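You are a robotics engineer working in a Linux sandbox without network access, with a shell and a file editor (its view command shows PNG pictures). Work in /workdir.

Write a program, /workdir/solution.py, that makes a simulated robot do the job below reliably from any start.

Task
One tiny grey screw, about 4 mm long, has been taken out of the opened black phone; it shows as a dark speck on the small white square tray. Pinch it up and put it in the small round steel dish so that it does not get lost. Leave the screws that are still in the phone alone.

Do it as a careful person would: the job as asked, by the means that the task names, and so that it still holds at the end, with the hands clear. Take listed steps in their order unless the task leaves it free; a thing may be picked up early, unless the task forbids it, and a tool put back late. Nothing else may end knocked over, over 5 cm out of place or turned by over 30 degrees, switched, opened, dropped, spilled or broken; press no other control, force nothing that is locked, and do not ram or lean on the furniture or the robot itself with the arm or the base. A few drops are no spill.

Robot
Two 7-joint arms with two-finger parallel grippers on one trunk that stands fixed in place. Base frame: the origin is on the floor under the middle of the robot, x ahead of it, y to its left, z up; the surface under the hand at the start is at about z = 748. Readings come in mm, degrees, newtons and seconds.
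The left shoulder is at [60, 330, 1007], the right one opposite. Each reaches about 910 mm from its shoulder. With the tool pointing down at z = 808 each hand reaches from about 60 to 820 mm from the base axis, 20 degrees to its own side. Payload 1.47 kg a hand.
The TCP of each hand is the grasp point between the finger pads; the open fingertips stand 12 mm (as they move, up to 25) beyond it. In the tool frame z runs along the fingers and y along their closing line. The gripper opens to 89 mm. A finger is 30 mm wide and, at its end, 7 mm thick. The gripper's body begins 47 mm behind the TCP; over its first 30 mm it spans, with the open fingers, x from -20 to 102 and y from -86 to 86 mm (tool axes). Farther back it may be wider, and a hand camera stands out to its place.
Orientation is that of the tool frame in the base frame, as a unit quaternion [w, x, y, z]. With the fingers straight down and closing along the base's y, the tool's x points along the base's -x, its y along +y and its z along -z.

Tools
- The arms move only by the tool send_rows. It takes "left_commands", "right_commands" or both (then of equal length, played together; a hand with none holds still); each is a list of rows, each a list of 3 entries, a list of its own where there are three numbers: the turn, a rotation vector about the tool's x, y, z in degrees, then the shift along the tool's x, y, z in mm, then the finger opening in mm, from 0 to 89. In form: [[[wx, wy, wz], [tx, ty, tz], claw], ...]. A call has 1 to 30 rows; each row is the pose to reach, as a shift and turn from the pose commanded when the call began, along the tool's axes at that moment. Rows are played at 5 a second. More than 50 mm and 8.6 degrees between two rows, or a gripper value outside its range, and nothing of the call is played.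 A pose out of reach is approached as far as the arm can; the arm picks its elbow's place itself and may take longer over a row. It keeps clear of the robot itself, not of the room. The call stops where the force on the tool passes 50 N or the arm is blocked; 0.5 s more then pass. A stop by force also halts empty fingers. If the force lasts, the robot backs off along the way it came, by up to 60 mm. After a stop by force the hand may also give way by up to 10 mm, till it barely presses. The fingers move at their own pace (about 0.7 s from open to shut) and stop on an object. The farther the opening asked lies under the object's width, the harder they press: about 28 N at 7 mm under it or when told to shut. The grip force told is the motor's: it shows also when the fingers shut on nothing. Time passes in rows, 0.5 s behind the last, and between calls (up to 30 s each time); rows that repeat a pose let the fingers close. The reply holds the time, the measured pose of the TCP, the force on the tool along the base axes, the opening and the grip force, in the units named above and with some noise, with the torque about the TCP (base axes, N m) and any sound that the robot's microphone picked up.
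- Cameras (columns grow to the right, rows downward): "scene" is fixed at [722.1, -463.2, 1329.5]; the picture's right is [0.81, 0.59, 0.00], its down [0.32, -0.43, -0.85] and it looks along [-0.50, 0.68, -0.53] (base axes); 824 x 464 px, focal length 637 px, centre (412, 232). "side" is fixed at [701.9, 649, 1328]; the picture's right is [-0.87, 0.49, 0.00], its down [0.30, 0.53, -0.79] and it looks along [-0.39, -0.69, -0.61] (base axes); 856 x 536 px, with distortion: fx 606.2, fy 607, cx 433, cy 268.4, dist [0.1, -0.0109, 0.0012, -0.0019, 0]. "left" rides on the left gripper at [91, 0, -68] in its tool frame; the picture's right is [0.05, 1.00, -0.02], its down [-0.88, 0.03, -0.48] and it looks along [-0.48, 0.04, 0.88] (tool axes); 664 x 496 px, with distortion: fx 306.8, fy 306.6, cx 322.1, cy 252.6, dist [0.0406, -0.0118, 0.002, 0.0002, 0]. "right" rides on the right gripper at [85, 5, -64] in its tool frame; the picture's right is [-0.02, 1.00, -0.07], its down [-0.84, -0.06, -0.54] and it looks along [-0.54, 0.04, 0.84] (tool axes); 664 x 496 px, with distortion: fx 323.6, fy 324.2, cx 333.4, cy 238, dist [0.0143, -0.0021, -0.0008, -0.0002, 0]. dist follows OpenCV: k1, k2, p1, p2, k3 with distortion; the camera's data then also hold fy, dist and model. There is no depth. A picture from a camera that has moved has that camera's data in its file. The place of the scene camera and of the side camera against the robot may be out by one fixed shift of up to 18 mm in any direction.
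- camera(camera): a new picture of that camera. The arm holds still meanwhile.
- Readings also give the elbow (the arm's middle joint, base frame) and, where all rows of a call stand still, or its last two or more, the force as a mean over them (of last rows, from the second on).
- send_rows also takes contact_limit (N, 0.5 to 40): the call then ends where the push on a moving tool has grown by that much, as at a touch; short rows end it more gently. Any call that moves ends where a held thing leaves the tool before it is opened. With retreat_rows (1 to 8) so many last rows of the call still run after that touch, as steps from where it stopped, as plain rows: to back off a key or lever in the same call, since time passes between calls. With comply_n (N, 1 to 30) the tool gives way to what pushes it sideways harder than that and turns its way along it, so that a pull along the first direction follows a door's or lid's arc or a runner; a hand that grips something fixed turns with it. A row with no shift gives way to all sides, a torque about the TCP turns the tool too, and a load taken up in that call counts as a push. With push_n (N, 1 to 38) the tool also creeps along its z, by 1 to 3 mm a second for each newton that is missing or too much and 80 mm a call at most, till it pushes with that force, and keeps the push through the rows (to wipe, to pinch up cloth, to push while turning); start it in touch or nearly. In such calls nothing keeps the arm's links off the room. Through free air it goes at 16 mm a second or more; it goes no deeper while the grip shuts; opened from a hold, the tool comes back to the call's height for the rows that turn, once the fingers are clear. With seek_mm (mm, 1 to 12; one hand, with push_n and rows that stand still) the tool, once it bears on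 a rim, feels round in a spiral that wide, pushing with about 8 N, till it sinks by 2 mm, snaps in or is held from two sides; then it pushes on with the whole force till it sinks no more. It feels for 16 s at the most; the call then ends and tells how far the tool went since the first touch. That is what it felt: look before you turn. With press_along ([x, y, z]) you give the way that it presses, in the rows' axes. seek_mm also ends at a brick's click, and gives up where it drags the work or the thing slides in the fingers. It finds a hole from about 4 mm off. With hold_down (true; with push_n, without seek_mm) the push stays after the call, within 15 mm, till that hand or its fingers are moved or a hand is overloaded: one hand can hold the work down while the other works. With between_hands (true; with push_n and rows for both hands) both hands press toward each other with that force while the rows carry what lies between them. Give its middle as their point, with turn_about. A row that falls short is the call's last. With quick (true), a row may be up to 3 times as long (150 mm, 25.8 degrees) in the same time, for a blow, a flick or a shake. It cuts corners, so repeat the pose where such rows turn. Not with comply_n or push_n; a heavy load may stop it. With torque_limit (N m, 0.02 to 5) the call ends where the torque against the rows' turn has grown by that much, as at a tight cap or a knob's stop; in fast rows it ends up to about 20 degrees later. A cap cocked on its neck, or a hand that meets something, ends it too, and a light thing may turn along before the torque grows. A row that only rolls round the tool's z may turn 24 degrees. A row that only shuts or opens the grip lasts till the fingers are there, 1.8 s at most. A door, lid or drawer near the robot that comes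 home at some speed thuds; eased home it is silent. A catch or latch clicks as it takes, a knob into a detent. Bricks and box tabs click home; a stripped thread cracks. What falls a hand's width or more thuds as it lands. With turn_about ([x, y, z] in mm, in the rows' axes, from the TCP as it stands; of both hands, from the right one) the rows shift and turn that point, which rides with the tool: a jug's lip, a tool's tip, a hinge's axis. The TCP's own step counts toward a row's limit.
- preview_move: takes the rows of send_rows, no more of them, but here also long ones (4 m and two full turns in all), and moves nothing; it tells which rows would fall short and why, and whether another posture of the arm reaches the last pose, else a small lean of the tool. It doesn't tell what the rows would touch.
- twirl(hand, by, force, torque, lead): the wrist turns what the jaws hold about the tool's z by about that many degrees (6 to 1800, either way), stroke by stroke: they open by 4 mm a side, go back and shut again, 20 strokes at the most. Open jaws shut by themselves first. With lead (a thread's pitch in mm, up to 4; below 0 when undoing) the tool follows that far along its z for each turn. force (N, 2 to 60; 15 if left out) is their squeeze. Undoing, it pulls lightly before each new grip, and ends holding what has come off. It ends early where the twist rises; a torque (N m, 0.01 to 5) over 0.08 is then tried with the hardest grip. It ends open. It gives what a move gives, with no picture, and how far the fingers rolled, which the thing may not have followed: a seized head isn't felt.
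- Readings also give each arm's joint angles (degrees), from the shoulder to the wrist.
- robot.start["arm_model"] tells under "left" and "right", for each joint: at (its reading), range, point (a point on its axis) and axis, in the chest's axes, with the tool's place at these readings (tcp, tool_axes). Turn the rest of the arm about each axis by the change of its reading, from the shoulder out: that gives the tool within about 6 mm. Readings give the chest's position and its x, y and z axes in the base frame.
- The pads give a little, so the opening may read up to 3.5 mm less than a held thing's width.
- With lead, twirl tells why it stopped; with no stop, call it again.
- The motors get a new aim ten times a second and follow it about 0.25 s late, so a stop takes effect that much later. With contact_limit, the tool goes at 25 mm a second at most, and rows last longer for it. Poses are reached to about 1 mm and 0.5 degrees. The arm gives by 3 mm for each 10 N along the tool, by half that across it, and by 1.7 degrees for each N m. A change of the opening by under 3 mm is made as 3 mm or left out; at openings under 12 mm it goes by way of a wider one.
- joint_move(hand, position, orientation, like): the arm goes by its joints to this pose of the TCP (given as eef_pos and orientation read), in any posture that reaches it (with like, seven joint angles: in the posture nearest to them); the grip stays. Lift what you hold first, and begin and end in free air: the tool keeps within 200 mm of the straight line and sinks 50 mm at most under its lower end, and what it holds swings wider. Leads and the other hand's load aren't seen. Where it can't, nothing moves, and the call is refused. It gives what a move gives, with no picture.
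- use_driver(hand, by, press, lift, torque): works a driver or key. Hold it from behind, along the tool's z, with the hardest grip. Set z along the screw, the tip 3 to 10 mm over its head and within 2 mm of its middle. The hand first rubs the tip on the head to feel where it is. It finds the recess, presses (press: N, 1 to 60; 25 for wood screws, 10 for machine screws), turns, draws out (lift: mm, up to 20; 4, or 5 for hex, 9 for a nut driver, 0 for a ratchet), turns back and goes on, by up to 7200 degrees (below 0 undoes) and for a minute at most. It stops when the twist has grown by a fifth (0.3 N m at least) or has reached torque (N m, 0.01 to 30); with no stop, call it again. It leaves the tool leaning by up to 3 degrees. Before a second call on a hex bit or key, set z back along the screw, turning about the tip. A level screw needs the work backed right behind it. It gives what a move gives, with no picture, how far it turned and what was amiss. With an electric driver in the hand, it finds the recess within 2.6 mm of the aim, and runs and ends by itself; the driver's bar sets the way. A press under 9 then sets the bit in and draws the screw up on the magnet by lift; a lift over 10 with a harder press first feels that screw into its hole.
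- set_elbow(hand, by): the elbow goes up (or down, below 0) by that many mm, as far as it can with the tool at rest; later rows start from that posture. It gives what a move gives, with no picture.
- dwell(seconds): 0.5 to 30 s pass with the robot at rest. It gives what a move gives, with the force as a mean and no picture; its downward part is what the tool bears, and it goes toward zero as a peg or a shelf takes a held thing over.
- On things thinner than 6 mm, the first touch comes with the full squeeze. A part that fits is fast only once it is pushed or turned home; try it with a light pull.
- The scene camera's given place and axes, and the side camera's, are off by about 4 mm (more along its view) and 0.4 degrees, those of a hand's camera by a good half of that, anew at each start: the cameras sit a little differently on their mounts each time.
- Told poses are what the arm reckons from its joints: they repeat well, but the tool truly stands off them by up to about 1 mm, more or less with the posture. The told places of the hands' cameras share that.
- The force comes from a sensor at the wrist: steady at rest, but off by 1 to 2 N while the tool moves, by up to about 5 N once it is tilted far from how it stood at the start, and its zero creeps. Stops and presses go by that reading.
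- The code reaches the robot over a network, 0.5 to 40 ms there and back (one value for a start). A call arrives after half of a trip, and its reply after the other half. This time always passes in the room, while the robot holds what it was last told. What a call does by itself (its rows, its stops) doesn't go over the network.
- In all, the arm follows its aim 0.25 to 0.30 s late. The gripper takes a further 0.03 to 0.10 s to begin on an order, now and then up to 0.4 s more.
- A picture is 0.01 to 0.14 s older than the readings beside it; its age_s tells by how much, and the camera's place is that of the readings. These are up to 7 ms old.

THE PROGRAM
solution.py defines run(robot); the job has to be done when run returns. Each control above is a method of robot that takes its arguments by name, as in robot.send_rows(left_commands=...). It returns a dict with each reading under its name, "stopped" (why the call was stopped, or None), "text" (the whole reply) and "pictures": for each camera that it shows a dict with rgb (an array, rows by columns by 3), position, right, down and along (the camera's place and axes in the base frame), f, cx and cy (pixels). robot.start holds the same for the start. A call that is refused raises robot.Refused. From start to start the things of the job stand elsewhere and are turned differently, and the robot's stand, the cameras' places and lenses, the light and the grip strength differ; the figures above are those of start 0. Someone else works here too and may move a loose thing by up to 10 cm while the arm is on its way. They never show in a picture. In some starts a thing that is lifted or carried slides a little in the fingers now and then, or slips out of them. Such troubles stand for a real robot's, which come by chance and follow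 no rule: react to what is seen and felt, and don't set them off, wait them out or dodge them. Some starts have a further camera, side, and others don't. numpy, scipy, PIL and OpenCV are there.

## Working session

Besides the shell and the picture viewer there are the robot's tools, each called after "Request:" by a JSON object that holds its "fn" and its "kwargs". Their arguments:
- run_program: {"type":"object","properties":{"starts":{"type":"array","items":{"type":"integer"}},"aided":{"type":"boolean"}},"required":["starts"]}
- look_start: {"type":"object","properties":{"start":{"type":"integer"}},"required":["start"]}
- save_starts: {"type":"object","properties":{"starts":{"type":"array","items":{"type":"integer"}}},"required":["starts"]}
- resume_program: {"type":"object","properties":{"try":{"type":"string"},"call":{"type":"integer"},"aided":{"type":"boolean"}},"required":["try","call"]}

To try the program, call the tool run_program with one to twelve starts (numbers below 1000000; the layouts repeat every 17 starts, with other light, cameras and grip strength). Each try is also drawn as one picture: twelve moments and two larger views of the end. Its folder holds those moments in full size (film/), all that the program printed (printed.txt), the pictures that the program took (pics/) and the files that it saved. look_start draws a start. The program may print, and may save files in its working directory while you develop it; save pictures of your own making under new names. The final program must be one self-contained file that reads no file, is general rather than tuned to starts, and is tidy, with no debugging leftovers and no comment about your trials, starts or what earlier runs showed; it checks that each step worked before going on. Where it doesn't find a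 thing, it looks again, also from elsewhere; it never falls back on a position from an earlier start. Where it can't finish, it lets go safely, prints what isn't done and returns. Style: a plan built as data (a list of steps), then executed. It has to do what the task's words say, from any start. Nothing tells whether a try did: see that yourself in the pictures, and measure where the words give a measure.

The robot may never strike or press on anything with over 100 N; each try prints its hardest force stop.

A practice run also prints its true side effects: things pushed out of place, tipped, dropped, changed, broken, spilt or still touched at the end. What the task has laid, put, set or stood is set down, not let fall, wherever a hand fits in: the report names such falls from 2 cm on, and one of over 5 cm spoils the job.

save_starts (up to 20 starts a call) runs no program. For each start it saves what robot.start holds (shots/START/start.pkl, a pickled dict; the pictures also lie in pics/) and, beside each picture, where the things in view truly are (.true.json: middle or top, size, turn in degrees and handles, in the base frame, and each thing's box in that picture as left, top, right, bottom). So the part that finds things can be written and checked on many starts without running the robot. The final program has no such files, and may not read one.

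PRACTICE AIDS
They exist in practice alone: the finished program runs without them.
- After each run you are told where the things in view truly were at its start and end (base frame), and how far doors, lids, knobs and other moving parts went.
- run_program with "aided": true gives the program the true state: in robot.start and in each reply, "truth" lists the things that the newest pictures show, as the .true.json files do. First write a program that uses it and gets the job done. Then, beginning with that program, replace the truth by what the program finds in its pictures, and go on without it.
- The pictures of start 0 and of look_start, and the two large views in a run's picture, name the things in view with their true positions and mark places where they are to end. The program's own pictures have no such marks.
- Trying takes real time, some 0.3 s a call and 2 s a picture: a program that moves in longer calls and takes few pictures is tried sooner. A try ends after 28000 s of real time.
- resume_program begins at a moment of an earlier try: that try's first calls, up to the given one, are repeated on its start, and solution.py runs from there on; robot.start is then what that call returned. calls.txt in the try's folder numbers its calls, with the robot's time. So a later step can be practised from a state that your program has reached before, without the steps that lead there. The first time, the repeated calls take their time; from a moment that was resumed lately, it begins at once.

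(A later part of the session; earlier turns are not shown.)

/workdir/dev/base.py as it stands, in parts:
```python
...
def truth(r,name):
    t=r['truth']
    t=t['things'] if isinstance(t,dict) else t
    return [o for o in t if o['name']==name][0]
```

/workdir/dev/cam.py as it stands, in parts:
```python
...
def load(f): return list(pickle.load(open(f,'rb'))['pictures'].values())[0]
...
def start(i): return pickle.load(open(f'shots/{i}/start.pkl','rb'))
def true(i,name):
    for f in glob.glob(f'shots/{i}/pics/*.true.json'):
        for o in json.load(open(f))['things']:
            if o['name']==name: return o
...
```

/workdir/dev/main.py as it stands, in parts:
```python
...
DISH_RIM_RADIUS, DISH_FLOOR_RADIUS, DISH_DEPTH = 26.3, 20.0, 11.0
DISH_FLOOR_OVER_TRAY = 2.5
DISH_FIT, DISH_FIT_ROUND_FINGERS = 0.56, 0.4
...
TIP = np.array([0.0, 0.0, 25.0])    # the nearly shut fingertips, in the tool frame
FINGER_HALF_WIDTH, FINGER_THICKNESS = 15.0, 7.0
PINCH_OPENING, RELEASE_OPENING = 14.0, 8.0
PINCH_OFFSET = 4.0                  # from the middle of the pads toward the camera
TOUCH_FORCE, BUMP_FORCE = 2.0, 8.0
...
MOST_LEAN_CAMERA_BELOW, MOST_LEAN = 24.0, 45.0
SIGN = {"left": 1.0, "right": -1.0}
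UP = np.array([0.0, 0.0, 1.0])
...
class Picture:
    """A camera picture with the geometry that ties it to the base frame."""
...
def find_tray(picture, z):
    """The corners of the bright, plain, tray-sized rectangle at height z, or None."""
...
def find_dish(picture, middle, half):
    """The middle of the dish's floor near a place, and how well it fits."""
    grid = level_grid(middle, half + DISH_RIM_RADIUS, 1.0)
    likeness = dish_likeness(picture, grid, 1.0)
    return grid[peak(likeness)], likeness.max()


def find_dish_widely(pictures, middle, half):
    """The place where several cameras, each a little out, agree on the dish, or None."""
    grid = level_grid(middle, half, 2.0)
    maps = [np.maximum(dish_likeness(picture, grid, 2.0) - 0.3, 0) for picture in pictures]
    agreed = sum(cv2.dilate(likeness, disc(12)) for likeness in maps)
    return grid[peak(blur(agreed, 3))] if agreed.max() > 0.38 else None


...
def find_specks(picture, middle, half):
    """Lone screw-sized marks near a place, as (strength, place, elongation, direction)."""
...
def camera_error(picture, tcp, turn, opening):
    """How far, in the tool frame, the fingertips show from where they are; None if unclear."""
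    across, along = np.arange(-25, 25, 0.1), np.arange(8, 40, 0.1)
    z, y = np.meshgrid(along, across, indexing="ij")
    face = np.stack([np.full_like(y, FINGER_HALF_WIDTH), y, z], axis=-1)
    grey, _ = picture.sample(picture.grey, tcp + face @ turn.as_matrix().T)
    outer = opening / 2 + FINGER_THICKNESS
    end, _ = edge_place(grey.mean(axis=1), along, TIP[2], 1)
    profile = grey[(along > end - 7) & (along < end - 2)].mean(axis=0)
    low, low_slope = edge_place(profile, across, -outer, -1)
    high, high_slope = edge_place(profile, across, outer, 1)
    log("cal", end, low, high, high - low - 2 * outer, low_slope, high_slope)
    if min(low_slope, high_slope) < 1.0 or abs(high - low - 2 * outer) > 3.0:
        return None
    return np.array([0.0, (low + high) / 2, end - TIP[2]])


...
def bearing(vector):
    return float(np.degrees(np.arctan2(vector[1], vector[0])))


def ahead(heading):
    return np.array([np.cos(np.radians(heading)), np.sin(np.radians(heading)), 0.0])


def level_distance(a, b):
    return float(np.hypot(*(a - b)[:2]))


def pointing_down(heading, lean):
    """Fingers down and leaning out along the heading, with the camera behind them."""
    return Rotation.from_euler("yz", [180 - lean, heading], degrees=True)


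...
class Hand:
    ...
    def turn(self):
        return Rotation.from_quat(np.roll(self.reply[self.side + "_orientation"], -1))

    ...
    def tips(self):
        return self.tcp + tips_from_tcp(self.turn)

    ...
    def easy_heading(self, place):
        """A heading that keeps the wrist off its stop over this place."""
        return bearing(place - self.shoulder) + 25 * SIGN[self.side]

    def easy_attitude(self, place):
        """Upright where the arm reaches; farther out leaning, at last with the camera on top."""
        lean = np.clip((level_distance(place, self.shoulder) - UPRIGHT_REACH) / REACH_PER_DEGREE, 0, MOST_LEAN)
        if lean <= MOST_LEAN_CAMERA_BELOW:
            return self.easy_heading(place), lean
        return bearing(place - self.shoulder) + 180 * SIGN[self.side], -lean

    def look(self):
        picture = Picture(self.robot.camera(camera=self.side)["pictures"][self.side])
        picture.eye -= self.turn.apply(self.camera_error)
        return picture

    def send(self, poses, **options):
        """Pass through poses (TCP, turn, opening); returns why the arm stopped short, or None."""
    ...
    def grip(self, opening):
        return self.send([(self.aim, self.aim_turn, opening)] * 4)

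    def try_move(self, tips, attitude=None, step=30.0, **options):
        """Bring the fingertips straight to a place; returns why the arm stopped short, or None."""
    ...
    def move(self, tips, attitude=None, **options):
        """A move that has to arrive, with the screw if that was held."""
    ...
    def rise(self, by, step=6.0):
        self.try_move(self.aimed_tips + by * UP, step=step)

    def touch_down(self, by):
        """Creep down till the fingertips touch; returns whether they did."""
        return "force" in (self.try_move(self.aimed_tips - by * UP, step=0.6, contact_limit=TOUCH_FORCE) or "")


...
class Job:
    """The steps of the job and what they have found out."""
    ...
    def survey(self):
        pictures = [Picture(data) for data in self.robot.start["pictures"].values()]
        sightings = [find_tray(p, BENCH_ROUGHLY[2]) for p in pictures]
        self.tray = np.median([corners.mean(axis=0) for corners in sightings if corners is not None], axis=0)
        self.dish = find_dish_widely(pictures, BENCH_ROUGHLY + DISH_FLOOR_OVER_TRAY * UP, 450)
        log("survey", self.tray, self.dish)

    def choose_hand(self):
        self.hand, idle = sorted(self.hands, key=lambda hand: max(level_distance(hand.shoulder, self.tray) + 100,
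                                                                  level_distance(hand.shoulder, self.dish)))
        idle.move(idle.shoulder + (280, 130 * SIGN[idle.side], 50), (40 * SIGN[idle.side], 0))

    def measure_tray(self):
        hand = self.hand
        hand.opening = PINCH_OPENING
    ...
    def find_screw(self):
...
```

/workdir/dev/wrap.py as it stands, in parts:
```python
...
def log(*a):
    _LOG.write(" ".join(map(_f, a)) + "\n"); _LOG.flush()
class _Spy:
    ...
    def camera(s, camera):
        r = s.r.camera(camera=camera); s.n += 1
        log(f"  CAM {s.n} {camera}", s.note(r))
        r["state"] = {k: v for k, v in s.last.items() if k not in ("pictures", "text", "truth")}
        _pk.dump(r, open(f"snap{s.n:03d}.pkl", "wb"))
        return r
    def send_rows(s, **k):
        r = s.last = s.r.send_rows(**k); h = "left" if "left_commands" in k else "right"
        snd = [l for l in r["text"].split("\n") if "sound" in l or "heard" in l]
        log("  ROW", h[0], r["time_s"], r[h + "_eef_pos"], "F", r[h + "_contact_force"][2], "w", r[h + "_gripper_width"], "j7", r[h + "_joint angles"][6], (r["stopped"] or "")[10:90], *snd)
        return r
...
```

```bash
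cd /workdir && python - <<'EOF'
s=open('dev/main.py').read()
s=s.replace("FINGER_HALF_WIDTH, FINGER_THICKNESS = 15.0, 7.0\n","FINGER_HALF_WIDTH, FINGER_THICKNESS = 15.0, 7.0\nFINGER_CORNER = 23.5                # where the side of a finger that faces the camera ends\n")
s=s.replace("along, TIP[2], 1)","along, FINGER_CORNER, 1)").replace("end - TIP[2]])","end - FINGER_CORNER])")
s=s.replace("DISH_FLOOR_OVER_TRAY = 2.5","DISH_FLOOR_OVER_TRAY = 0.5")
open('dev/main.py','w').write(s)
s=open('dev/wrap.py').read()
s=s.replace('if "sound" in l or "heard" in l]','if "sound" in l or "heard" in l or "reach" in l or "short" in l or "clear" in l]')
open('dev/wrap.py','w').write(s)
EOF
cat > dev/expC.py <<'EOF'

def _run(robot):
    job = Job(robot)
    job.survey(); job.choose_hand(); job.measure_tray(); job.find_screw()
    hand = job.hand
    h = job.heading
    log("GO", hand.try_move(job.dish + 40 * UP, hand.easy_attitude(job.dish), step=20), hand.easy_attitude(job.dish), hand.reply[hand.side + "_joint angles"])
    for off in (0, 1, -1, 1.5, -1.5, 2, -2, 2.5, -2.5, 3, -3, 4, -4):
        job.find_screw()
        hand.move(job.screw + 4 * ahead(h) + off * ahead(h + 90) + 7 * UP); hand.touch_down(16)
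        sp = find_specks(hand.look(), job.screw, 5)
        hand.grip(0); w = hand.width
        hand.rise(10); hand.look()
        log("RESULT", off, hand.turn.inv().apply(sp[0][1] - hand.tips)[1] if sp else None, w, hand.width)
        if hand.holds_screw:
            hand.touch_down(16); hand.grip(14)
        hand.rise(20)
EOF
cat dev/main.py dev/wrap.py dev/expC.py > solution.py
```

```text
(no output)
```

Request:
{"fn": "run_program", "kwargs": {"starts": [6], "aided": true}}

```text
start 6: the program crashed; ended at 65 s after 45 calls; force stops 1, the hardest at 50 N; side effects: none; picture: runs/015_start6/film.png
truly, at the start (base frame, mm): screw dish middle [653.0, 105.0, 760.0], turned 83.0 degrees; phone middle [693.0, -262.0, 793.0], turned 97.0 degrees; phone middle [696.0, -272.0, 794.0], turned 97.0 degrees; battery tray middle [458.0, -254.0, 754.0], turned 92.0 degrees; phone middle [702.0, -280.0, 794.0], turned 97.0 degrees; phone middle [705.0, -289.0, 794.0], turned 97.0 degrees; phone frame middle [711.0, -297.0, 794.0], turned 97.0 degrees; phone middle [720.0, -306.0, 790.0], turned 97.0 degrees; phone middle [729.0, -321.0, 795.0], turned 97.0 degrees; phone middle [731.0, -311.0, 789.0], turned 97.0 degrees; phone screen middle [733.0, -325.0, 792.0], turned 96.0 degrees; phone middle [733.0, -333.0, 793.0], turned 97.0 degrees; wrist strap middle [671.0, -156.0, 762.0], its own corners [[744.0, -166.0, 761.0], [743.0, -146.0, 761.0], [743.0, -146.0, 759.0], [744.0, -166.0, 759.0]], 54% lying open; glitter phone middle [760.0, -385.0, 837.0], turned 118.0 degrees; phone middle [745.0, -351.0, 794.0], turned 97.0 degrees; phone middle [752.0, -336.0, 794.0], turned 97.0 degrees
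truly, at the end (base frame, mm): loose screw middle [408.0, -271.0, 755.0], turned 76.0 degrees; screw dish middle [653.0, 105.0, 760.0], turned 83.0 degrees; battery tray middle [411.0, -254.0, 754.0], turned 84.0 degrees; phone middle [693.0, -262.0, 793.0], turned 97.0 degrees; phone middle [696.0, -272.0, 794.0], turned 97.0 degrees; phone middle [702.0, -280.0, 794.0], turned 97.0 degrees; wrist strap middle [671.0, -156.0, 762.0], its own corners [[744.0, -166.0, 761.0], [743.0, -146.0, 761.0], [743.0, -146.0, 759.0], [744.0, -166.0, 759.0]], 54% lying open; phone middle [705.0, -289.0, 794.0], turned 97.0 degrees; phone frame middle [711.0, -297.0, 794.0], turned 97.0 degrees; key tag middle [691.0, -162.0, 755.0], turned to -0.3 degrees (shut -85.0, open 85.0); phone middle [720.0, -306.0, 790.0], turned 97.0 degrees; wrist strap middle [681.0, -134.0, 760.0], its own corners [[745.0, -159.0, 756.0], [749.0, -138.0, 756.0], [749.0, -138.0, 755.0], [745.0, -159.0, 755.0]], 61% lying open; phone middle [731.0, -311.0, 789.0], turned 97.0 degrees; phone middle [729.0, -321.0, 795.0], turned 97.0 degrees; phone screen middle [733.0, -325.0, 792.0], turned 96.0 degrees; phone middle [733.0, -333.0, 793.0], turned 97.0 degrees
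truly, parts that move: key tag turns from -85 (shut) to 85 (open) degrees: -0.3 at the start, -0.3 to -0.3 on the way, -0.3 at the end; swivel cap turns from 0 (shut) to 360 (open) degrees: 0 at the start, 0 to 0 on the way, 0 at the end; tweezer leg turns from 0 (shut) to 4 (open) degrees: -0 at the start, -0 to -0 on the way, -0 at the end
Traceback (most recent call last):
  File "solution.py", line 543, in run
    _run(_Spy(robot))
    ~~~~^^^^^^^^^^^^^
  File "solution.py", line 552, in _run
    job.find_screw()
    ~~~~~~~~~~~~~~^^
  File "solution.py", line 406, in find_screw
    raise Setback("no screw", "measure the tray")
<run_path>.Setback: no screw
```

```bash
cd /workdir && grep -B1 -E "^GO" runs/015_start6/log.txt | cut -c1-400; grep -B1 -E "RESULT" runs/015_start6/log.txt | grep -v "^--" | sed 's/dish=\[[^]]*\]//' | cut -c1-100
```

```text
  ROW r 17.40 [634.6, 70.7, 814.2] F -0.10 w 13.60 j7 -119.30  right hand out of reach, approached as far as the arm can: row 19 (row 19: joint 1 at its end (1 is at the shoulder); short by 9.0 mm and 1.0 degrees)
GO out of reach (11.717854628251956, np.float64(15.748244551497777)) [175.4, -84.9, -90.5, 73.5, -97.0, 83.9, -119.3]
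  CAM 8 right  tray=[458, -254, 754]
RESULT 0 1.16 2.30 2.30
  CAM 11 right  tray=[459, -253, 754]
RESULT 1 -1.18 2.30 2.30
  CAM 14 right screw=[408, -271, 755]t79  tray=[411, -254, 754]
RESULT -1 0.85 0.00 0.00
```

```bash
cd /workdir && sed -n '/RESULT 0/,$p' runs/015_start6/log.txt | sed 's/dish=\[[^]]*\]//; s/ j7 [-0-9.]*//' | cut -c1-110 | head -34
```

```text
RESULT 0 1.16 2.30 2.30
  ROW r 33.60 [465.3, -256.1, 778.9] F 0.30 w 2.30  row 20 (right hand): the force on the tool changed by as m
  ROW r 35.20 [465.4, -256.2, 779.0] F 0.40 w 13.90 
  ROW r 36.90 [464.8, -255.8, 799.1] F -0.20 w 13.90 
  ROW r 38.30 [504.8, -263.6, 797.0] F -0.10 w 13.90 
  CAM 9 right screw=[459, -253, 755]  tray=[459, -253, 754]
specks 0.34 [461.2, -253.3, 753.8] 1.41 179.78
  ROW r 39.70 [464.6, -253.3, 786.0] F -0.40 w 13.90 
  ROW r 42.90 [465.2, -253.2, 779.0] F 0.70 w 13.90  row 13 (right hand): the force on the tool changed by as 
  CAM 10 right screw=[459, -253, 755]  tray=[459, -253, 754]
  ROW r 44.50 [465.2, -253.2, 779.0] F -0.10 w 2.30 
  ROW r 45.90 [465.3, -252.9, 788.7] F -0.40 w 2.30 
  CAM 11 right  tray=[459, -253, 754]
RESULT 1 -1.18 2.30 2.30
  ROW r 50.40 [465.3, -253.3, 778.9] F 0.50 w 2.30  row 19 (right hand): the force on the tool changed by as m
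  ROW r 51.90 [465.3, -253.3, 779.0] F 0.50 w 13.90 
  ROW r 53.70 [465.2, -252.9, 798.9] F -0.10 w 13.90 
  ROW r 55.00 [504.9, -263.8, 797.0] F 0.30 w 13.90 
  CAM 12 right screw=[458, -254, 755]t79  tray=[459, -252, 754]
specks 0.34 [459.7, -253.7, 753.8] 1.82 69.31
  ROW r 56.50 [463.0, -255.2, 785.9] F 0.10 w 13.90 
  ROW r 59.90 [463.1, -255.4, 779.1] F 0.00 w 13.90  row 14 (right hand): the force on the tool changed by as 
  CAM 13 right screw=[458, -254, 755]t79  tray=[459, -251, 754]
  ROW r 60.90 [462.8, -255.5, 780.8] F 0.00 w 0.00  row 2 (right hand): the force on the tool passed its limit
  ROW r 62.20 [462.7, -255.3, 790.4] F 0.20 w 0.00 
  CAM 14 right screw=[408, -271, 755]t79  tray=[411, -254, 754]
RESULT -1 0.85 0.00 0.00
  ROW r 64.00 [463.0, -256.2, 810.5] F 0.00 w 0.00 
  ROW r 65.40 [504.0, -263.7, 796.5] F 0.10 w 13.90 
  CAM 15 right screw=[408, -271, 755]t79  tray=[411, -254, 754]
specks 0.04 [448.8, -253.2, 753.8] 3.48 84.54 0.03 [483.1, -276.3, 753.8] 1.23 111.23 0.02 [460.0, -231.0, 753
```

```bash
cd /workdir && cat > dev/expB.py <<'EOF'

def _cov(s):
    e, d = s[2], np.radians(s[3])
    R = np.array([[np.cos(d), -np.sin(d)], [np.sin(d), np.cos(d)]])
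    return R @ np.diag([e, 1 / e]) @ R.T
def _run(robot):
    rng = np.random.default_rng(2)
    job = Job(robot)
    job.survey(); job.choose_hand(); job.measure_tray(); job.find_screw()
    hand = job.hand
    h0 = job.heading
    hand.move(job.screw + 4 * ahead(h0) + 7 * UP); hand.touch_down(16)
    level = hand.tips[2]
    hand.camera_error += np.array([75, 0, -93]) / 93 * (job.tray[2] - level)
    job.tray[2] = level; job.screw[2] = level + 1.2
    hand.grip(0); hand.rise(10)
    spot = job.tray.copy()
    bench = hand.side == "right"
    if bench:
        hand.rise(25)
        for _ in range(2):
            log("GO", hand.try_move(job.dish + 40 * UP, hand.easy_attitude(job.dish), step=20), hand.reply[hand.side + "_joint angles"], hand.reply[hand.side + "_elbow"], hand.tcp)
            hand.reply = robot.set_elbow(hand=hand.side, by=200)
            log("GO elbow", hand.reply["stopped"], hand.reply["time_s"], hand.reply[hand.side + "_joint angles"], hand.reply[hand.side + "_elbow"], hand.tcp)
        spot = job.tray + (0, 110, 0)
        hand.move(spot + 32 * UP, (h0, 0)); hand.move(spot + 8 * UP); hand.touch_down(16); level = spot[2] = hand.tips[2]; hand.rise(8)
    job.screw[2] = level + 1.2
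    for trial, (push, rel) in enumerate([(6, 0), (6, 0), (6, 90)] * 5):
        if hand.holds_screw:
            if not bench: spot[:2] = robot.truth["battery tray"]["centre"][:2]
            place = spot + np.r_[rng.uniform(-2, 2, 2), 4]
            hand.move(place + 10 * UP, (h0 + SIGN[hand.side] * rng.uniform(0, 160), 12))
            hand.move(place)
            hand.grip(8); hand.rise(20)
            job.screw[:2] = place[:2]
        hand.opening = 14
        covs = []; pl = []
        for h in (h0, h0 + 60 * SIGN[hand.side], h0 + 120 * SIGN[hand.side]):
            hand.move(job.screw + 45 * ahead(h) + 18 * UP, (h, 0))
            robot.truth.pop("loose screw", None)
            pic = hand.look()
            if "loose screw" not in robot.truth: log("LOST"); return
            job.screw[:2] = robot.truth["loose screw"]["centre"][:2]
            s = (find_specks(pic, job.screw, 5) or [(0, job.screw.copy(), 1, 0)])[0]
            covs.append(_cov(s)); log("S", h, *s); pl.append(s[1])
        job.screw = np.mean(pl, axis=0)
        w, v = np.linalg.eigh(sum(covs))
        axis = bearing(v[:, 1]) + rel
        h = h0 + SIGN[hand.side] * ((SIGN[hand.side] * (axis - h0)) % 180)
        hand.move(job.screw + 18 * UP, (h, 0))
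        hand.opening = 9
        hand.move(job.screw + 4 * UP)
        hand.touch_down(12)
        z = hand.tips[2]
        still = lambda o: (hand.aim, hand.aim_turn, o)
        st = hand.send([still(9)] * 4 + [still(5)] * 6 + [still(1.8)] * 4, push_n=push)
        w1 = hand.width; z1 = hand.tips[2]; f1 = hand.reply[hand.side + "_contact_force"][2]; g = hand.reply[hand.side + "_grasp_force"]
        hand.rise(15); w2 = hand.width
        hand.grip(0)
        log("RESULT", trial, rel, "tilt", robot.truth["loose screw"].get("tilt"), "el", np.sqrt(w[1] / w[0]), "touch", z - level, z1 - level, "g", g, "w", w1, w2, hand.width, (st or "")[-22:])
        if not hand.holds_screw:
            hand.grip(14)
EOF
cat dev/main.py dev/wrap.py dev/expB.py > solution.py
```

```text
(no output)
```

Request:
{"fn": "run_program", "kwargs": {"starts": [6,7], "aided": true}}

```text
start 6: the program crashed; ended at 127 s after 67 calls; force stops 0; side effects: the hand isn't clear of plate screw; picture: runs/016_start6/film.png
truly, at the start (base frame, mm): screw dish middle [653.0, 105.0, 760.0], turned 83.0 degrees; phone middle [693.0, -262.0, 793.0], turned 97.0 degrees; phone middle [696.0, -272.0, 794.0], turned 97.0 degrees; battery tray middle [458.0, -254.0, 754.0], turned 92.0 degrees; phone middle [702.0, -280.0, 794.0], turned 97.0 degrees; phone middle [705.0, -289.0, 794.0], turned 97.0 degrees; phone frame middle [711.0, -297.0, 794.0], turned 97.0 degrees; phone middle [720.0, -306.0, 790.0], turned 97.0 degrees; phone middle [729.0, -321.0, 795.0], turned 97.0 degrees; phone middle [731.0, -311.0, 789.0], turned 97.0 degrees; phone screen middle [733.0, -325.0, 792.0], turned 96.0 degrees; phone middle [733.0, -333.0, 793.0], turned 97.0 degrees; wrist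 strap middle [671.0, -156.0, 762.0], its own corners [[744.0, -166.0, 761.0], [743.0, -146.0, 761.0], [743.0, -146.0, 759.0], [744.0, -166.0, 759.0]], 54% lying open; glitter phone middle [760.0, -385.0, 837.0], turned 118.0 degrees; phone middle [745.0, -351.0, 794.0], turned 97.0 degrees; phone middle [752.0, -336.0, 794.0], turned 97.0 degrees
truly, at the end (base frame, mm): loose screw middle [459.0, -146.0, 754.0], turned -171.0 degrees; screw dish middle [653.0, 105.0, 760.0], turned 83.0 degrees; battery tray middle [459.0, -254.0, 754.0], turned 92.0 degrees; wrist strap middle [671.0, -156.0, 762.0], its own corners [[744.0, -166.0, 761.0], [743.0, -146.0, 761.0], [743.0, -146.0, 759.0], [744.0, -166.0, 759.0]], 54% lying open; wrist strap middle [681.0, -134.0, 760.0], its own corners [[745.0, -159.0, 756.0], [749.0, -138.0, 756.0], [749.0, -138.0, 755.0], [745.0, -159.0, 755.0]], 61% lying open; key tag middle [691.0, -162.0, 755.0], turned to -0.3 degrees (shut -85.0, open 85.0); phone middle [693.0, -262.0, 793.0], turned 97.0 degrees; back cover middle [698.0, -36.0, 758.0], turned -139.0 degrees; phone middle [696.0, -272.0, 794.0], turned 97.0 degrees; phone middle [702.0, -280.0, 794.0], turned 97.0 degrees; phone middle [705.0, -289.0, 794.0], turned 97.0 degrees; phone frame middle [711.0, -297.0, 794.0], turned 97.0 degrees; bottle cap middle [554.0, 532.0, 889.0], turned 92.0 degrees; key ring middle [755.0, -154.0, 756.0], turned 88.0 degrees; phone middle [720.0, -306.0, 790.0], turned 97.0 degrees; phone middle [731.0, -311.0, 789.0], turned 97.0 degrees
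truly, parts that move: key tag turns from -85 (shut) to 85 (open) degrees: -0.3 at the start, -0.3 to -0.3 on the way, -0.3 at the end; swivel cap turns from 0 (shut) to 360 (open) degrees: 0 at the start, 0 to 0 on the way, 0 at the end; tweezer leg turns from 0 (shut) to 4 (open) degrees: -0 at the start, -0 to -0 on the way, -0 at the end
Traceback (most recent call last):
  File "solution.py", line 543, in run
    _run(_Spy(robot))
    ~~~~^^^^^^^^^^^^^
  File "solution.py", line 593, in _run
    hand.move(job.screw + 18 * UP, (h, 0))
    ~~~~~~~~~^^^^^^^^^^^^^^^^^^^^^^^^^^^^^
  File "solution.py", line 336, in move
    raise Setback(f"the {self.side} arm did not arrive ({stopped})")
<run_path>.Setback: the right arm did not arrive (out of reach)

start 7: the program crashed; ended at 29 s after 21 calls; force stops 0; side effects: plate screw is still touched; picture: runs/016_start7/film.png
truly, at the start (base frame, mm): screw dish middle [751.0, -18.0, 758.0], turned 142.0 degrees; battery tray middle [587.0, -14.0, 752.0], turned 93.0 degrees; bottle cap middle [725.0, 370.0, 886.0], turned 70.0 degrees; distilled water bottle middle [725.0, 370.0, 820.0], turned 70.0 degrees
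truly, at the end (base frame, mm): loose screw middle [707.0, 13.0, 792.0], turned 89.0 degrees; screw dish middle [751.0, -18.0, 758.0], turned 142.0 degrees; battery tray middle [587.0, -14.0, 752.0], turned 93.0 degrees; swivel cap middle [845.0, 41.0, 758.0], turned to 0.0 degrees (shut 0.0, open 360.0); black screwdriver middle [891.0, -15.0, 758.0], turned -51.0 degrees; long brush middle [859.0, 80.0, 757.0], turned 13.0 degrees; blue cross screwdriver middle [795.0, 183.0, 757.0], turned -175.0 degrees; orange screwdriver middle [841.0, 148.0, 757.0], turned 178.0 degrees; blue star screwdriver middle [850.0, 161.0, 757.0], turned -176.0 degrees; back cover middle [845.0, -165.0, 755.0], turned -138.0 degrees; swivel cap middle [856.0, 188.0, 757.0], turned to -0.0 degrees (shut 0.0, open 360.0); swivel cap middle [911.0, 165.0, 757.0], turned to 0.0 degrees (shut 0.0, open 360.0); swabs drawer middle [427.0, 598.0, 873.0], slid to -0.0 (shut 0.0, open 90.0); tweezer leg middle [999.0, 37.0, 756.0], turned to -0.0 degrees (shut 0.0, open 4.0); tweezers middle [1007.0, 35.0, 752.0], turned 7.0 degrees; cameras drawer middle [427.0, 598.0, 821.0], slid to 0.0 (shut 0.0, open 90.0)
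truly, parts that move: swabs drawer slides from 0 (shut) to 90 (open) mm: -0 at the start, -0 to -0 on the way, -0 at the end; cameras drawer slides from 0 (shut) to 90 (open) mm: 0 at the start, 0 to 0 on the way, 0 at the end; batteries drawer slides from 0 (shut) to 90 (open) mm: 0 at the start, 0 to 0 on the way, 0 at the end; keys drawer slides from 0 (shut) to 90 (open) mm: 0 at the start, 0 to 0 on the way, 0 at the end; boards drawer slides from 0 (shut) to 90 (open) mm: 0 at the start, 0 to 0 on the way, 0 at the end; speakers drawer slides from 0 (shut) to 90 (open) mm: 0 at the start, 0 to 0 on the way, 0 at the end; swivel cap turns from 0 (shut) to 360 (open) degrees: 0 at the start, 0 to 0 on the way, 0 at the end; swivel cap turns from 0 (shut) to 360 (open) degrees: -0 at the start, -0 to -0 on the way, -0 at the end
Traceback (most recent call last):
  File "solution.py", line 543, in run
    _run(_Spy(robot))
    ~~~~^^^^^^^^^^^^^
  File "solution.py", line 569, in _run
    hand.move(spot + 32 * UP, (h0, 0)); hand.move(spot + 8 * UP); hand.touch_down(16); level = spot[2] = hand.tips[2]; hand.rise(8)
    ~~~~~~~~~^^^^^^^^^^^^^^^^^^^^^^^^^
  File "solution.py", line 336, in move
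    raise Setback(f"the {self.side} arm did not arrive ({stopped})")
<run_path>.Setback: the right arm did not arrive (out of reach)
```

```bash
cd /workdir && for s in 6 7; do grep -E "^GO|RESULT|LOST" runs/016_start$s/log.txt | cut -c1-170; done
```

```text
GO out of reach [175.4, -85.4, -89.4, 73.7, -97.7, 84.9, -119.2] [355.0, -301.0, 1030.9] [632.7, 72.2, 817.0]
GO elbow None 28.40 [175.4, -83.8, -91.5, 73.8, -95.8, 83.3, -118.9] [355.1, -300.9, 1036.9] [632.4, 72.4, 816.5]
GO out of reach [175.4, -83.8, -91.5, 73.8, -95.8, 83.3, -118.9] [355.1, -300.9, 1036.9] [632.3, 72.6, 816.6]
GO elbow None 30.10 [175.4, -83.8, -91.5, 73.8, -95.8, 83.3, -118.9] [355.1, -300.9, 1036.9] [632.4, 72.6, 816.7]
RESULT 0 0 tilt 0 el 1.30 touch 0.53 0.04 g 24.50 w 2.30 2.30 2.30 
RESULT 1 0 tilt 0 el 1.33 touch 0.62 0.24 g 24.50 w 2.30 2.30 2.30 
GO None [175.1, -80.6, -101.2, 59.1, -92.6, 73.8, -124.0] [353.9, -303.1, 1045.2] [745.6, -14.0, 817.5]
GO elbow None 26.30 [175.1, -80.6, -101.2, 59.1, -92.6, 73.8, -124.0] [354.2, -304.0, 1045.0] [745.5, -14.0, 817.6]
GO None [175.1, -80.6, -101.2, 59.1, -92.6, 73.8, -124.0] [354.2, -304.0, 1045.0] [745.5, -14.0, 817.6]
GO elbow None 28.30 [175.1, -80.6, -101.2, 59.1, -92.6, 73.8, -124.0] [354.2, -304.0, 1045.0] [745.5, -14.0, 817.6]
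```

```bash
cd /workdir && cat > dev/joints.py <<'EOF'
import sys,glob,pickle,numpy as np
for d in sorted(glob.glob(f'runs/{sys.argv[1]}_start*'),key=lambda d:int(d.split('start')[1])):
    o=[]
    for n in eval(sys.argv[2]):
        try: r=pickle.load(open(f'{d}/snap{n:03d}.pkl','rb'))
        except: continue
        c=list(r['pictures'])[0]
        if c in('left','right'): o.append(','.join(str(int(r['state'][c+'_joint angles'][k])) for k in (0,1,2,6))); s=c
    print(d.split('start')[1],s[0],' | '.join(o))
EOF
python dev/joints.py 014 '[1,3,7,9]'
```

```text
0 l 66,11,-10,-158 | 72,20,-9,-151 | 66,22,-9,-160 | 34,24,-29,-167
1 r 77,-1,-36,-155 | 74,-8,-43,-162 | 76,9,-33,-163 | 49,43,-30,-168
3 l 53,36,-9,-160 | 57,46,-7,-152 | 55,39,-9,-160 | 32,56,-19,-155
5 l 82,22,-34,-166 | 84,27,-31,-159 | 79,26,-29,-170 | 41,52,-29,-167
6 r 103,-37,-84,-124 | 86,-41,-79,-133 | 113,-40,-104,-116
7 r 175,-54,-120,-134 | 155,-73,-88,-128 | 162,-82,-95,-119 | 174,-81,-100,-124
8 l -68,-42,78,168 | -71,-51,85,175 | -75,-51,96,159 | -97,-57,106,168
9 l 78,15,-27,-162 | 81,21,-22,-155 | 77,24,-22,-166 | 40,48,-29,-168
10 l 88,-18,-60,-140 | 100,-2,-62,-144 | 89,6,-59,-163 | 52,31,-36,-171
12 l 36,-1,-6,-156 | 39,4,-1,-148 | 33,10,-2,-156 | 32,27,0,-155
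13 l 21,21,41,-144 | 30,27,42,-135 | 23,30,36,-135 | 3,38,26,-142
14 l 92,12,-59,-166 | 90,22,-52,-162 | 69,20,-32,-168 | 51,38,-32,-170
```

```bash
cd /workdir && python - <<'EOF'
s=open('dev/main.py').read()
s=s.replace('''    def look(self):
        picture = Picture(self.robot.camera(camera=self.side)''','''    def face(self, place):
        """Take up a plain elbow-up posture toward a place, high above the bench."""
        toward, heading = bearing(place - self.shoulder), self.easy_heading(place)
        try:
            self.reply = self.robot.joint_move(
                hand=self.side, position=(self.shoulder + 500 * ahead(toward)).tolist(),
                orientation=np.roll(pointing_down(heading, 0).as_quat(), 1).tolist(),
                like=[-SIGN[self.side] * toward, *ELBOW_UP_JOINTS])
        except self.robot.Refused as e:
            log("REFUSED", e)
            return
        self.aim, self.aim_turn, self.attitude = self.tcp, self.turn, np.array([heading, 0.0])

    def look(self):
        picture = Picture(self.robot.camera(camera=self.side)''')
s=s.replace('''(40 * SIGN[idle.side], 0))
''','''(40 * SIGN[idle.side], 0))
        self.hand.face(self.tray)
        log("POSTURE", self.robot.start[self.hand.side + "_joint angles"], self.hand.reply[self.hand.side + "_joint angles"], self.hand.reply["time_s"])
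''')
s=s.replace('SIGN = {','ELBOW_UP_JOINTS = (0.0, 0.0, 105.0, 0.0, 75.0, -155.0)    # from the second to the seventh\nSIGN = {')
open('dev/main.py','w').write(s)
s=open('dev/expB.py').read()
a=s.index("        for _ in range(2):"); b=s.index("        spot = job.tray + (0, 110")
s=s[:a]+'        log("GO", hand.try_move(job.dish + 40 * UP, hand.easy_attitude(job.dish), step=20), hand.reply[hand.side + "_joint angles"])\n'+s[b:]
s=s.replace("rng.uniform(0, 160), 12))","rng.uniform(0, 160), 22))").replace("rng.uniform(-2, 2, 2), 4]","rng.uniform(-2, 2, 2), 2]")
open('dev/expB.py','w').write(s)
EOF
cat dev/main.py dev/wrap.py dev/expB.py > solution.py
```

```text
(no output)
```

Request:
{"fn": "run_program", "kwargs": {"starts": [6,8], "aided": true}}

```text
start 6: the program ran to its end; ended at 163 s after 83 calls; force stops 1, the hardest at 93 N; side effects: none; picture: runs/017_start6/film.png
truly, at the start (base frame, mm): screw dish middle [653.0, 105.0, 760.0], turned 83.0 degrees; phone middle [693.0, -262.0, 793.0], turned 97.0 degrees; phone middle [696.0, -272.0, 794.0], turned 97.0 degrees; battery tray middle [458.0, -254.0, 754.0], turned 92.0 degrees; phone middle [702.0, -280.0, 794.0], turned 97.0 degrees; phone middle [705.0, -289.0, 794.0], turned 97.0 degrees; phone frame middle [711.0, -297.0, 794.0], turned 97.0 degrees; phone middle [720.0, -306.0, 790.0], turned 97.0 degrees; phone middle [729.0, -321.0, 795.0], turned 97.0 degrees; phone middle [731.0, -311.0, 789.0], turned 97.0 degrees; phone screen middle [733.0, -325.0, 792.0], turned 96.0 degrees; phone middle [733.0, -333.0, 793.0], turned 97.0 degrees; wrist strap middle [671.0, -156.0, 762.0], its own corners [[744.0, -166.0, 761.0], [743.0, -146.0, 761.0], [743.0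, -146.0, 759.0], [744.0, -166.0, 759.0]], 54% lying open; glitter phone middle [760.0, -385.0, 837.0], turned 118.0 degrees; phone middle [745.0, -351.0, 794.0], turned 97.0 degrees; phone middle [752.0, -336.0, 794.0], turned 97.0 degrees
truly, at the end (base frame, mm): screw dish middle [653.0, 105.0, 760.0], turned 83.0 degrees; battery tray middle [458.0, -254.0, 754.0], turned 92.0 degrees; wrist strap middle [671.0, -156.0, 762.0], its own corners [[744.0, -166.0, 761.0], [743.0, -146.0, 761.0], [743.0, -146.0, 759.0], [744.0, -166.0, 759.0]], 54% lying open; wrist strap middle [681.0, -134.0, 760.0], its own corners [[745.0, -159.0, 756.0], [749.0, -138.0, 756.0], [749.0, -138.0, 755.0], [745.0, -159.0, 755.0]], 61% lying open; key tag middle [691.0, -162.0, 755.0], turned to -0.3 degrees (shut -85.0, open 85.0); phone middle [693.0, -262.0, 793.0], turned 97.0 degrees; phone middle [696.0, -272.0, 794.0], turned 97.0 degrees; phone middle [702.0, -280.0, 794.0], turned 97.0 degrees; back cover middle [698.0, -36.0, 758.0], turned -139.0 degrees; phone middle [705.0, -289.0, 794.0], turned 97.0 degrees; phone frame middle [711.0, -297.0, 794.0], turned 97.0 degrees; key ring middle [755.0, -154.0, 756.0], turned 88.0 degrees; phone middle [720.0, -306.0, 790.0], turned 97.0 degrees; phone middle [731.0, -311.0, 789.0], turned 97.0 degrees; phone middle [729.0, -321.0, 795.0], turned 97.0 degrees; phone screen middle [733.0, -325.0, 792.0], turned 96.0 degrees
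truly, parts that move: key tag turns from -85 (shut) to 85 (open) degrees: -0.3 at the start, -0.3 to -0.3 on the way, -0.3 at the end; swivel cap turns from 0 (shut) to 360 (open) degrees: 0 at the start, 0 to 0 on the way, 0 at the end; swivel cap turns from 0 (shut) to 360 (open) degrees: 0 at the start, 0 to 0 on the way, 0 at the end; tweezer leg turns from 0 (shut) to 4 (open) degrees: -0 at the start, -0 to -0 on the way, -0 at the end

start 8: the program ran to its end; ended at 391 s after 211 calls; force stops 0; side effects: the hand isn't clear of plate screw; picture: runs/017_start8/film.png
truly, at the start (base frame, mm): screw dish middle [559.0, 94.0, 764.0], turned 112.0 degrees; bottle cap middle [494.0, 572.0, 892.0], turned 101.0 degrees; battery tray middle [422.0, 196.0, 757.0], turned 96.0 degrees; distilled water bottle middle [494.0, 572.0, 826.0], turned 101.0 degrees; blue cross screwdriver middle [631.0, 432.0, 763.0], turned 167.0 degrees; phone middle [614.0, -227.0, 796.0], turned 153.0 degrees; phone middle [623.0, -232.0, 797.0], turned 153.0 degrees; phone middle [634.0, -233.0, 797.0], turned 153.0 degrees; blue star screwdriver middle [675.0, 389.0, 763.0], turned -174.0 degrees; orange screwdriver middle [667.0, 375.0, 763.0], turned -179.0 degrees; swivel cap middle [690.0, 419.0, 763.0], turned to -0.0 degrees (shut 0.0, open 360.0); phone middle [643.0, -238.0, 797.0], turned 153.0 degrees; wrist strap middle [668.0, -60.0, 765.0], its own corners [[742.0, -64.0, 764.0], [740.0, -44.0, 764.0], [740.0, -44.0, 763.0], [742.0, -64.0, 763.0]], 54% lying open; long brush middle [688.0, 308.0, 763.0], turned 15.0 degrees; phone frame middle [653.0, -239.0, 797.0], turned 153.0 degrees; wrist strap middle [677.0, -37.0, 764.0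], its own corners [[742.0, -57.0, 760.0], [745.0, -36.0, 760.0], [745.0, -36.0, 758.0], [742.0, -57.0, 758.0]], 61% lying open
truly, at the end (base frame, mm): loose screw middle [419.0, 172.0, 758.0], turned -117.0 degrees; screw dish middle [559.0, 94.0, 764.0], turned 112.0 degrees; battery tray middle [416.0, 146.0, 757.0], turned 102.0 degrees; back cover middle [687.0, 62.0, 761.0], turned -135.0 degrees; long brush middle [688.0, 308.0, 763.0], turned 15.0 degrees; black screwdriver middle [720.0, 238.0, 764.0], turned -134.0 degrees; wrist strap middle [677.0, -37.0, 764.0], its own corners [[742.0, -57.0, 760.0], [745.0, -36.0, 760.0], [745.0, -36.0, 758.0], [742.0, -57.0, 758.0]], 61% lying open; wrist strap middle [668.0, -60.0, 765.0], its own corners [[742.0, -64.0, 764.0], [740.0, -44.0, 764.0], [740.0, -44.0, 763.0], [742.0, -64.0, 763.0]], 54% lying open; orange screwdriver middle [667.0, 375.0, 763.0], turned -179.0 degrees; blue cross screwdriver middle [631.0, 432.0, 763.0], turned 167.0 degrees; blue star screwdriver middle [675.0, 389.0, 763.0], turned -174.0 degrees; key tag middle [688.0, -65.0, 759.0], turned to -0.3 degrees (shut -85.0, open 85.0); swivel cap middle [690.0, 419.0, 763.0], turned to -0.0 degrees (shut 0.0, open 360.0); swivel cap middle [771.0, 289.0, 764.0], turned to 0.0 degrees (shut 0.0, open 360.0); swivel cap middle [736.0, 395.0, 763.0], turned to 0.0 degrees (shut 0.0, open 360.0); key ring middle [751.0, -52.0, 759.0], turned 92.0 degrees
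truly, parts that move: swivel cap turns from 0 (shut) to 360 (open) degrees: -0 at the start, -0 to -0 on the way, 0 at the end; swivel cap turns from 0 (shut) to 360 (open) degrees: -0 at the start, -0 to -0 on the way, -0 at the end; swivel cap turns from 0 (shut) to 360 (open) degrees: 0 at the start, 0 to 0 on the way, 0 at the end; swivel cap turns from 0 (shut) to 360 (open) degrees: 0 at the start, 0 to 0 on the way, 0 at the end; key tag turns from -85 (shut) to 85 (open) degrees: -0.3 at the start, -0.3 to -0.3 on the way, -0.3 at the end; tweezer leg turns from 0 (shut) to 4 (open) degrees: -0 at the start, -0 to -0 on the way, -0 at the end
```

```bash
cd /workdir && for s in 6 8; do grep -E "^GO|RESULT|LOST|POSTURE|REFUSED" runs/017_start$s/log.txt | cut -c1-170; done
```

```text
POSTURE [110.6, -39.7, -84.6, 108.9, -40.4, 78.8, -143.0] [11.7, 4.6, 0.2, 104.9, -0.1, 70.6, -154.8] 6.70
GO None [34.7, 54.4, 6.7, 64.9, -16.9, 47.6, -144.1]
RESULT 0 0 tilt 79 el 1.19 touch 0.11 1.14 g 22.00 w 0.00 2.00 0.00 
RESULT 1 0 tilt 79 el 1.33 touch 0.11 -0.39 g 24.60 w 2.30 2.30 2.30 
RESULT 2 90 tilt 79 el 1.64 touch 0.29 0.95 g 21.60 w 0.00 2.00 0.00 
RESULT 3 0 tilt 80 el 1.75 touch -0.07 -0.38 g 0.10 w 3.50 2.30 0.00 s now the measured one
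LOST
POSTURE [-50.3, -34.9, 35.2, 129.1, 19.5, 81.1, 156.7] [13.2, 4.6, 6.3, 104.8, -0.4, 70.7, -154.6] 11.20
RESULT 0 0 tilt 80 el 1.89 touch -0.23 1.60 g 0.10 w 1.90 1.90 0.00 s now the measured one
RESULT 1 0 tilt 79 el 1.72 touch 1.68 1.21 g 0.40 w 2.80 2.50 0.00 
RESULT 2 90 tilt 79 el 1.51 touch 1.59 0.97 g 0.00 w 1.60 1.60 0.00 
RESULT 3 0 tilt 79 el 1.80 touch 1.70 0.62 g 0.10 w 1.20 1.20 0.00 
RESULT 4 0 tilt 80 el 1.96 touch 1.80 0.96 g 0.10 w 1.60 1.60 0.00 
RESULT 5 90 tilt 79 el 1.64 touch 1.84 1.20 g 0.60 w 2.80 2.50 0.00 
RESULT 6 0 tilt 79 el 1.79 touch 1.66 0.86 g 0.10 w 1.60 1.60 0.00 
RESULT 7 0 tilt 80 el 1.73 touch 1.69 1.17 g 1.10 w 0.30 2.50 0.00 
RESULT 8 90 tilt 79 el 1.87 touch 1.78 0.57 g 0.10 w 1.20 1.20 0.00 
RESULT 9 0 tilt 80 el 1.72 touch 1.75 0.96 g 22.10 w 0.00 1.90 0.00 
RESULT 10 0 tilt 79 el 1.89 touch 1.70 1.20 g 21.90 w 0.00 1.90 0.00 
RESULT 11 90 tilt 79 el 1.67 touch 1.47 1.29 g 0.10 w 1.60 1.20 0.00 
RESULT 12 0 tilt 79 el 1.79 touch 1.75 0.97 g 21.90 w 0.00 1.90 0.00 
RESULT 13 0 tilt 79 el 1.54 touch 1.80 0.98 g 22.40 w 0.00 1.90 0.00 
RESULT 14 90 tilt 79 el 1.60 touch 1.70 1.24 g 0.00 w 1.60 1.90 0.00 
```

```bash
cd /workdir && cat > dev/off1.py <<'EOF'
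import sys,pickle,glob,re;sys.path.insert(0,'dev')
import main as M, numpy as np
from cam import start,true
M.log=lambda *a:None
from multiprocessing import Pool
def one(i):
    s=start(i); td=true(i,'screw dish'); tt=true(i,'battery tray') or true(i%17,'battery tray'); out=[]
    for names in (('scene','left','right','side'),('scene','left','right')):
        P=[M.Picture(s['pictures'][n]) for n in names]
        d=M.find_dish_widely(P,M.BENCH_ROUGHLY,450)
        t=[M.find_tray(p,748) for p in P]
        out.append((None if d is None else int(M.level_distance(d,np.array(td['centre']))),[int(M.level_distance(c.mean(0),np.array(tt['centre']))) for c in t if c is not None]))
    return i,out
if __name__=='__main__':
    R=Pool(4).map(one,range(60))
    for k in (0,1):
        print('dish bad',[(i,o[k][0]) for i,o in R if o[k][0] is None or o[k][0]>28],'tray bad',[(i,o[k][1]) for i,o in R if not o[k][1] or max(o[k][1])>40])
    for d in sorted(glob.glob('runs/014_start*')):
        fs=sorted(glob.glob(d+'/snap*.pkl'))
        if len(fs)<11: continue
        L=open(d+'/log.txt').read().split('\n'); dish=np.array(eval(re.findall(r'\[[^]]*\]',[l for l in L if l.startswith('dish ')][-1])[0]))
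        o=[]
        for f in (fs[-3],fs[-1]):
            p=M.Picture(list(pickle.load(open(f,'rb'))['pictures'].values())[0]); c,fit=M.find_dish(p,dish,20)
            o.append([(round(s[0],2),int(M.level_distance(s[1],c))) for s in M.find_specks(p,c,22) if M.level_distance(s[1],c)<21 and s[0]>.06][:3])
        print(d[14:],*o)
EOF
python dev/off1.py
```

```text
dish bad [] tray bad []
dish bad [] tray bad []
0 [(0.58, 19), (0.14, 16), (0.11, 17)] [(0.36, 3)]
1 [(0.85, 17), (0.16, 15)] [(0.41, 1), (0.2, 19), (0.13, 15)]
10 [(0.53, 17), (0.35, 14), (0.15, 17)] [(0.41, 4), (0.23, 17), (0.16, 19)]
12 [(0.96, 16), (0.28, 13), (0.16, 15)] [(0.61, 1), (0.21, 17), (0.21, 15)]
13 [(0.81, 17), (0.38, 13), (0.16, 14)] [(0.53, 4), (0.14, 16), (0.13, 16)]
14 [(0.3, 18), (0.24, 15), (0.18, 16)] [(0.35, 2), (0.13, 20), (0.1, 18)]
3 [(0.09, 20)] [(0.39, 8)]
5 [(0.67, 18), (0.21, 16), (0.18, 15)] [(0.53, 2), (0.18, 19), (0.14, 19)]
7 [(0.17, 20), (0.1, 19), (0.07, 20)] [(0.71, 6), (0.17, 19), (0.06, 19)]
8 [(0.75, 17), (0.21, 18), (0.19, 13)] [(0.4, 2), (0.23, 18), (0.09, 19)]
9 [(0.75, 17), (0.31, 14), (0.15, 15)] [(0.46, 3), (0.2, 16), (0.13, 18)]
```

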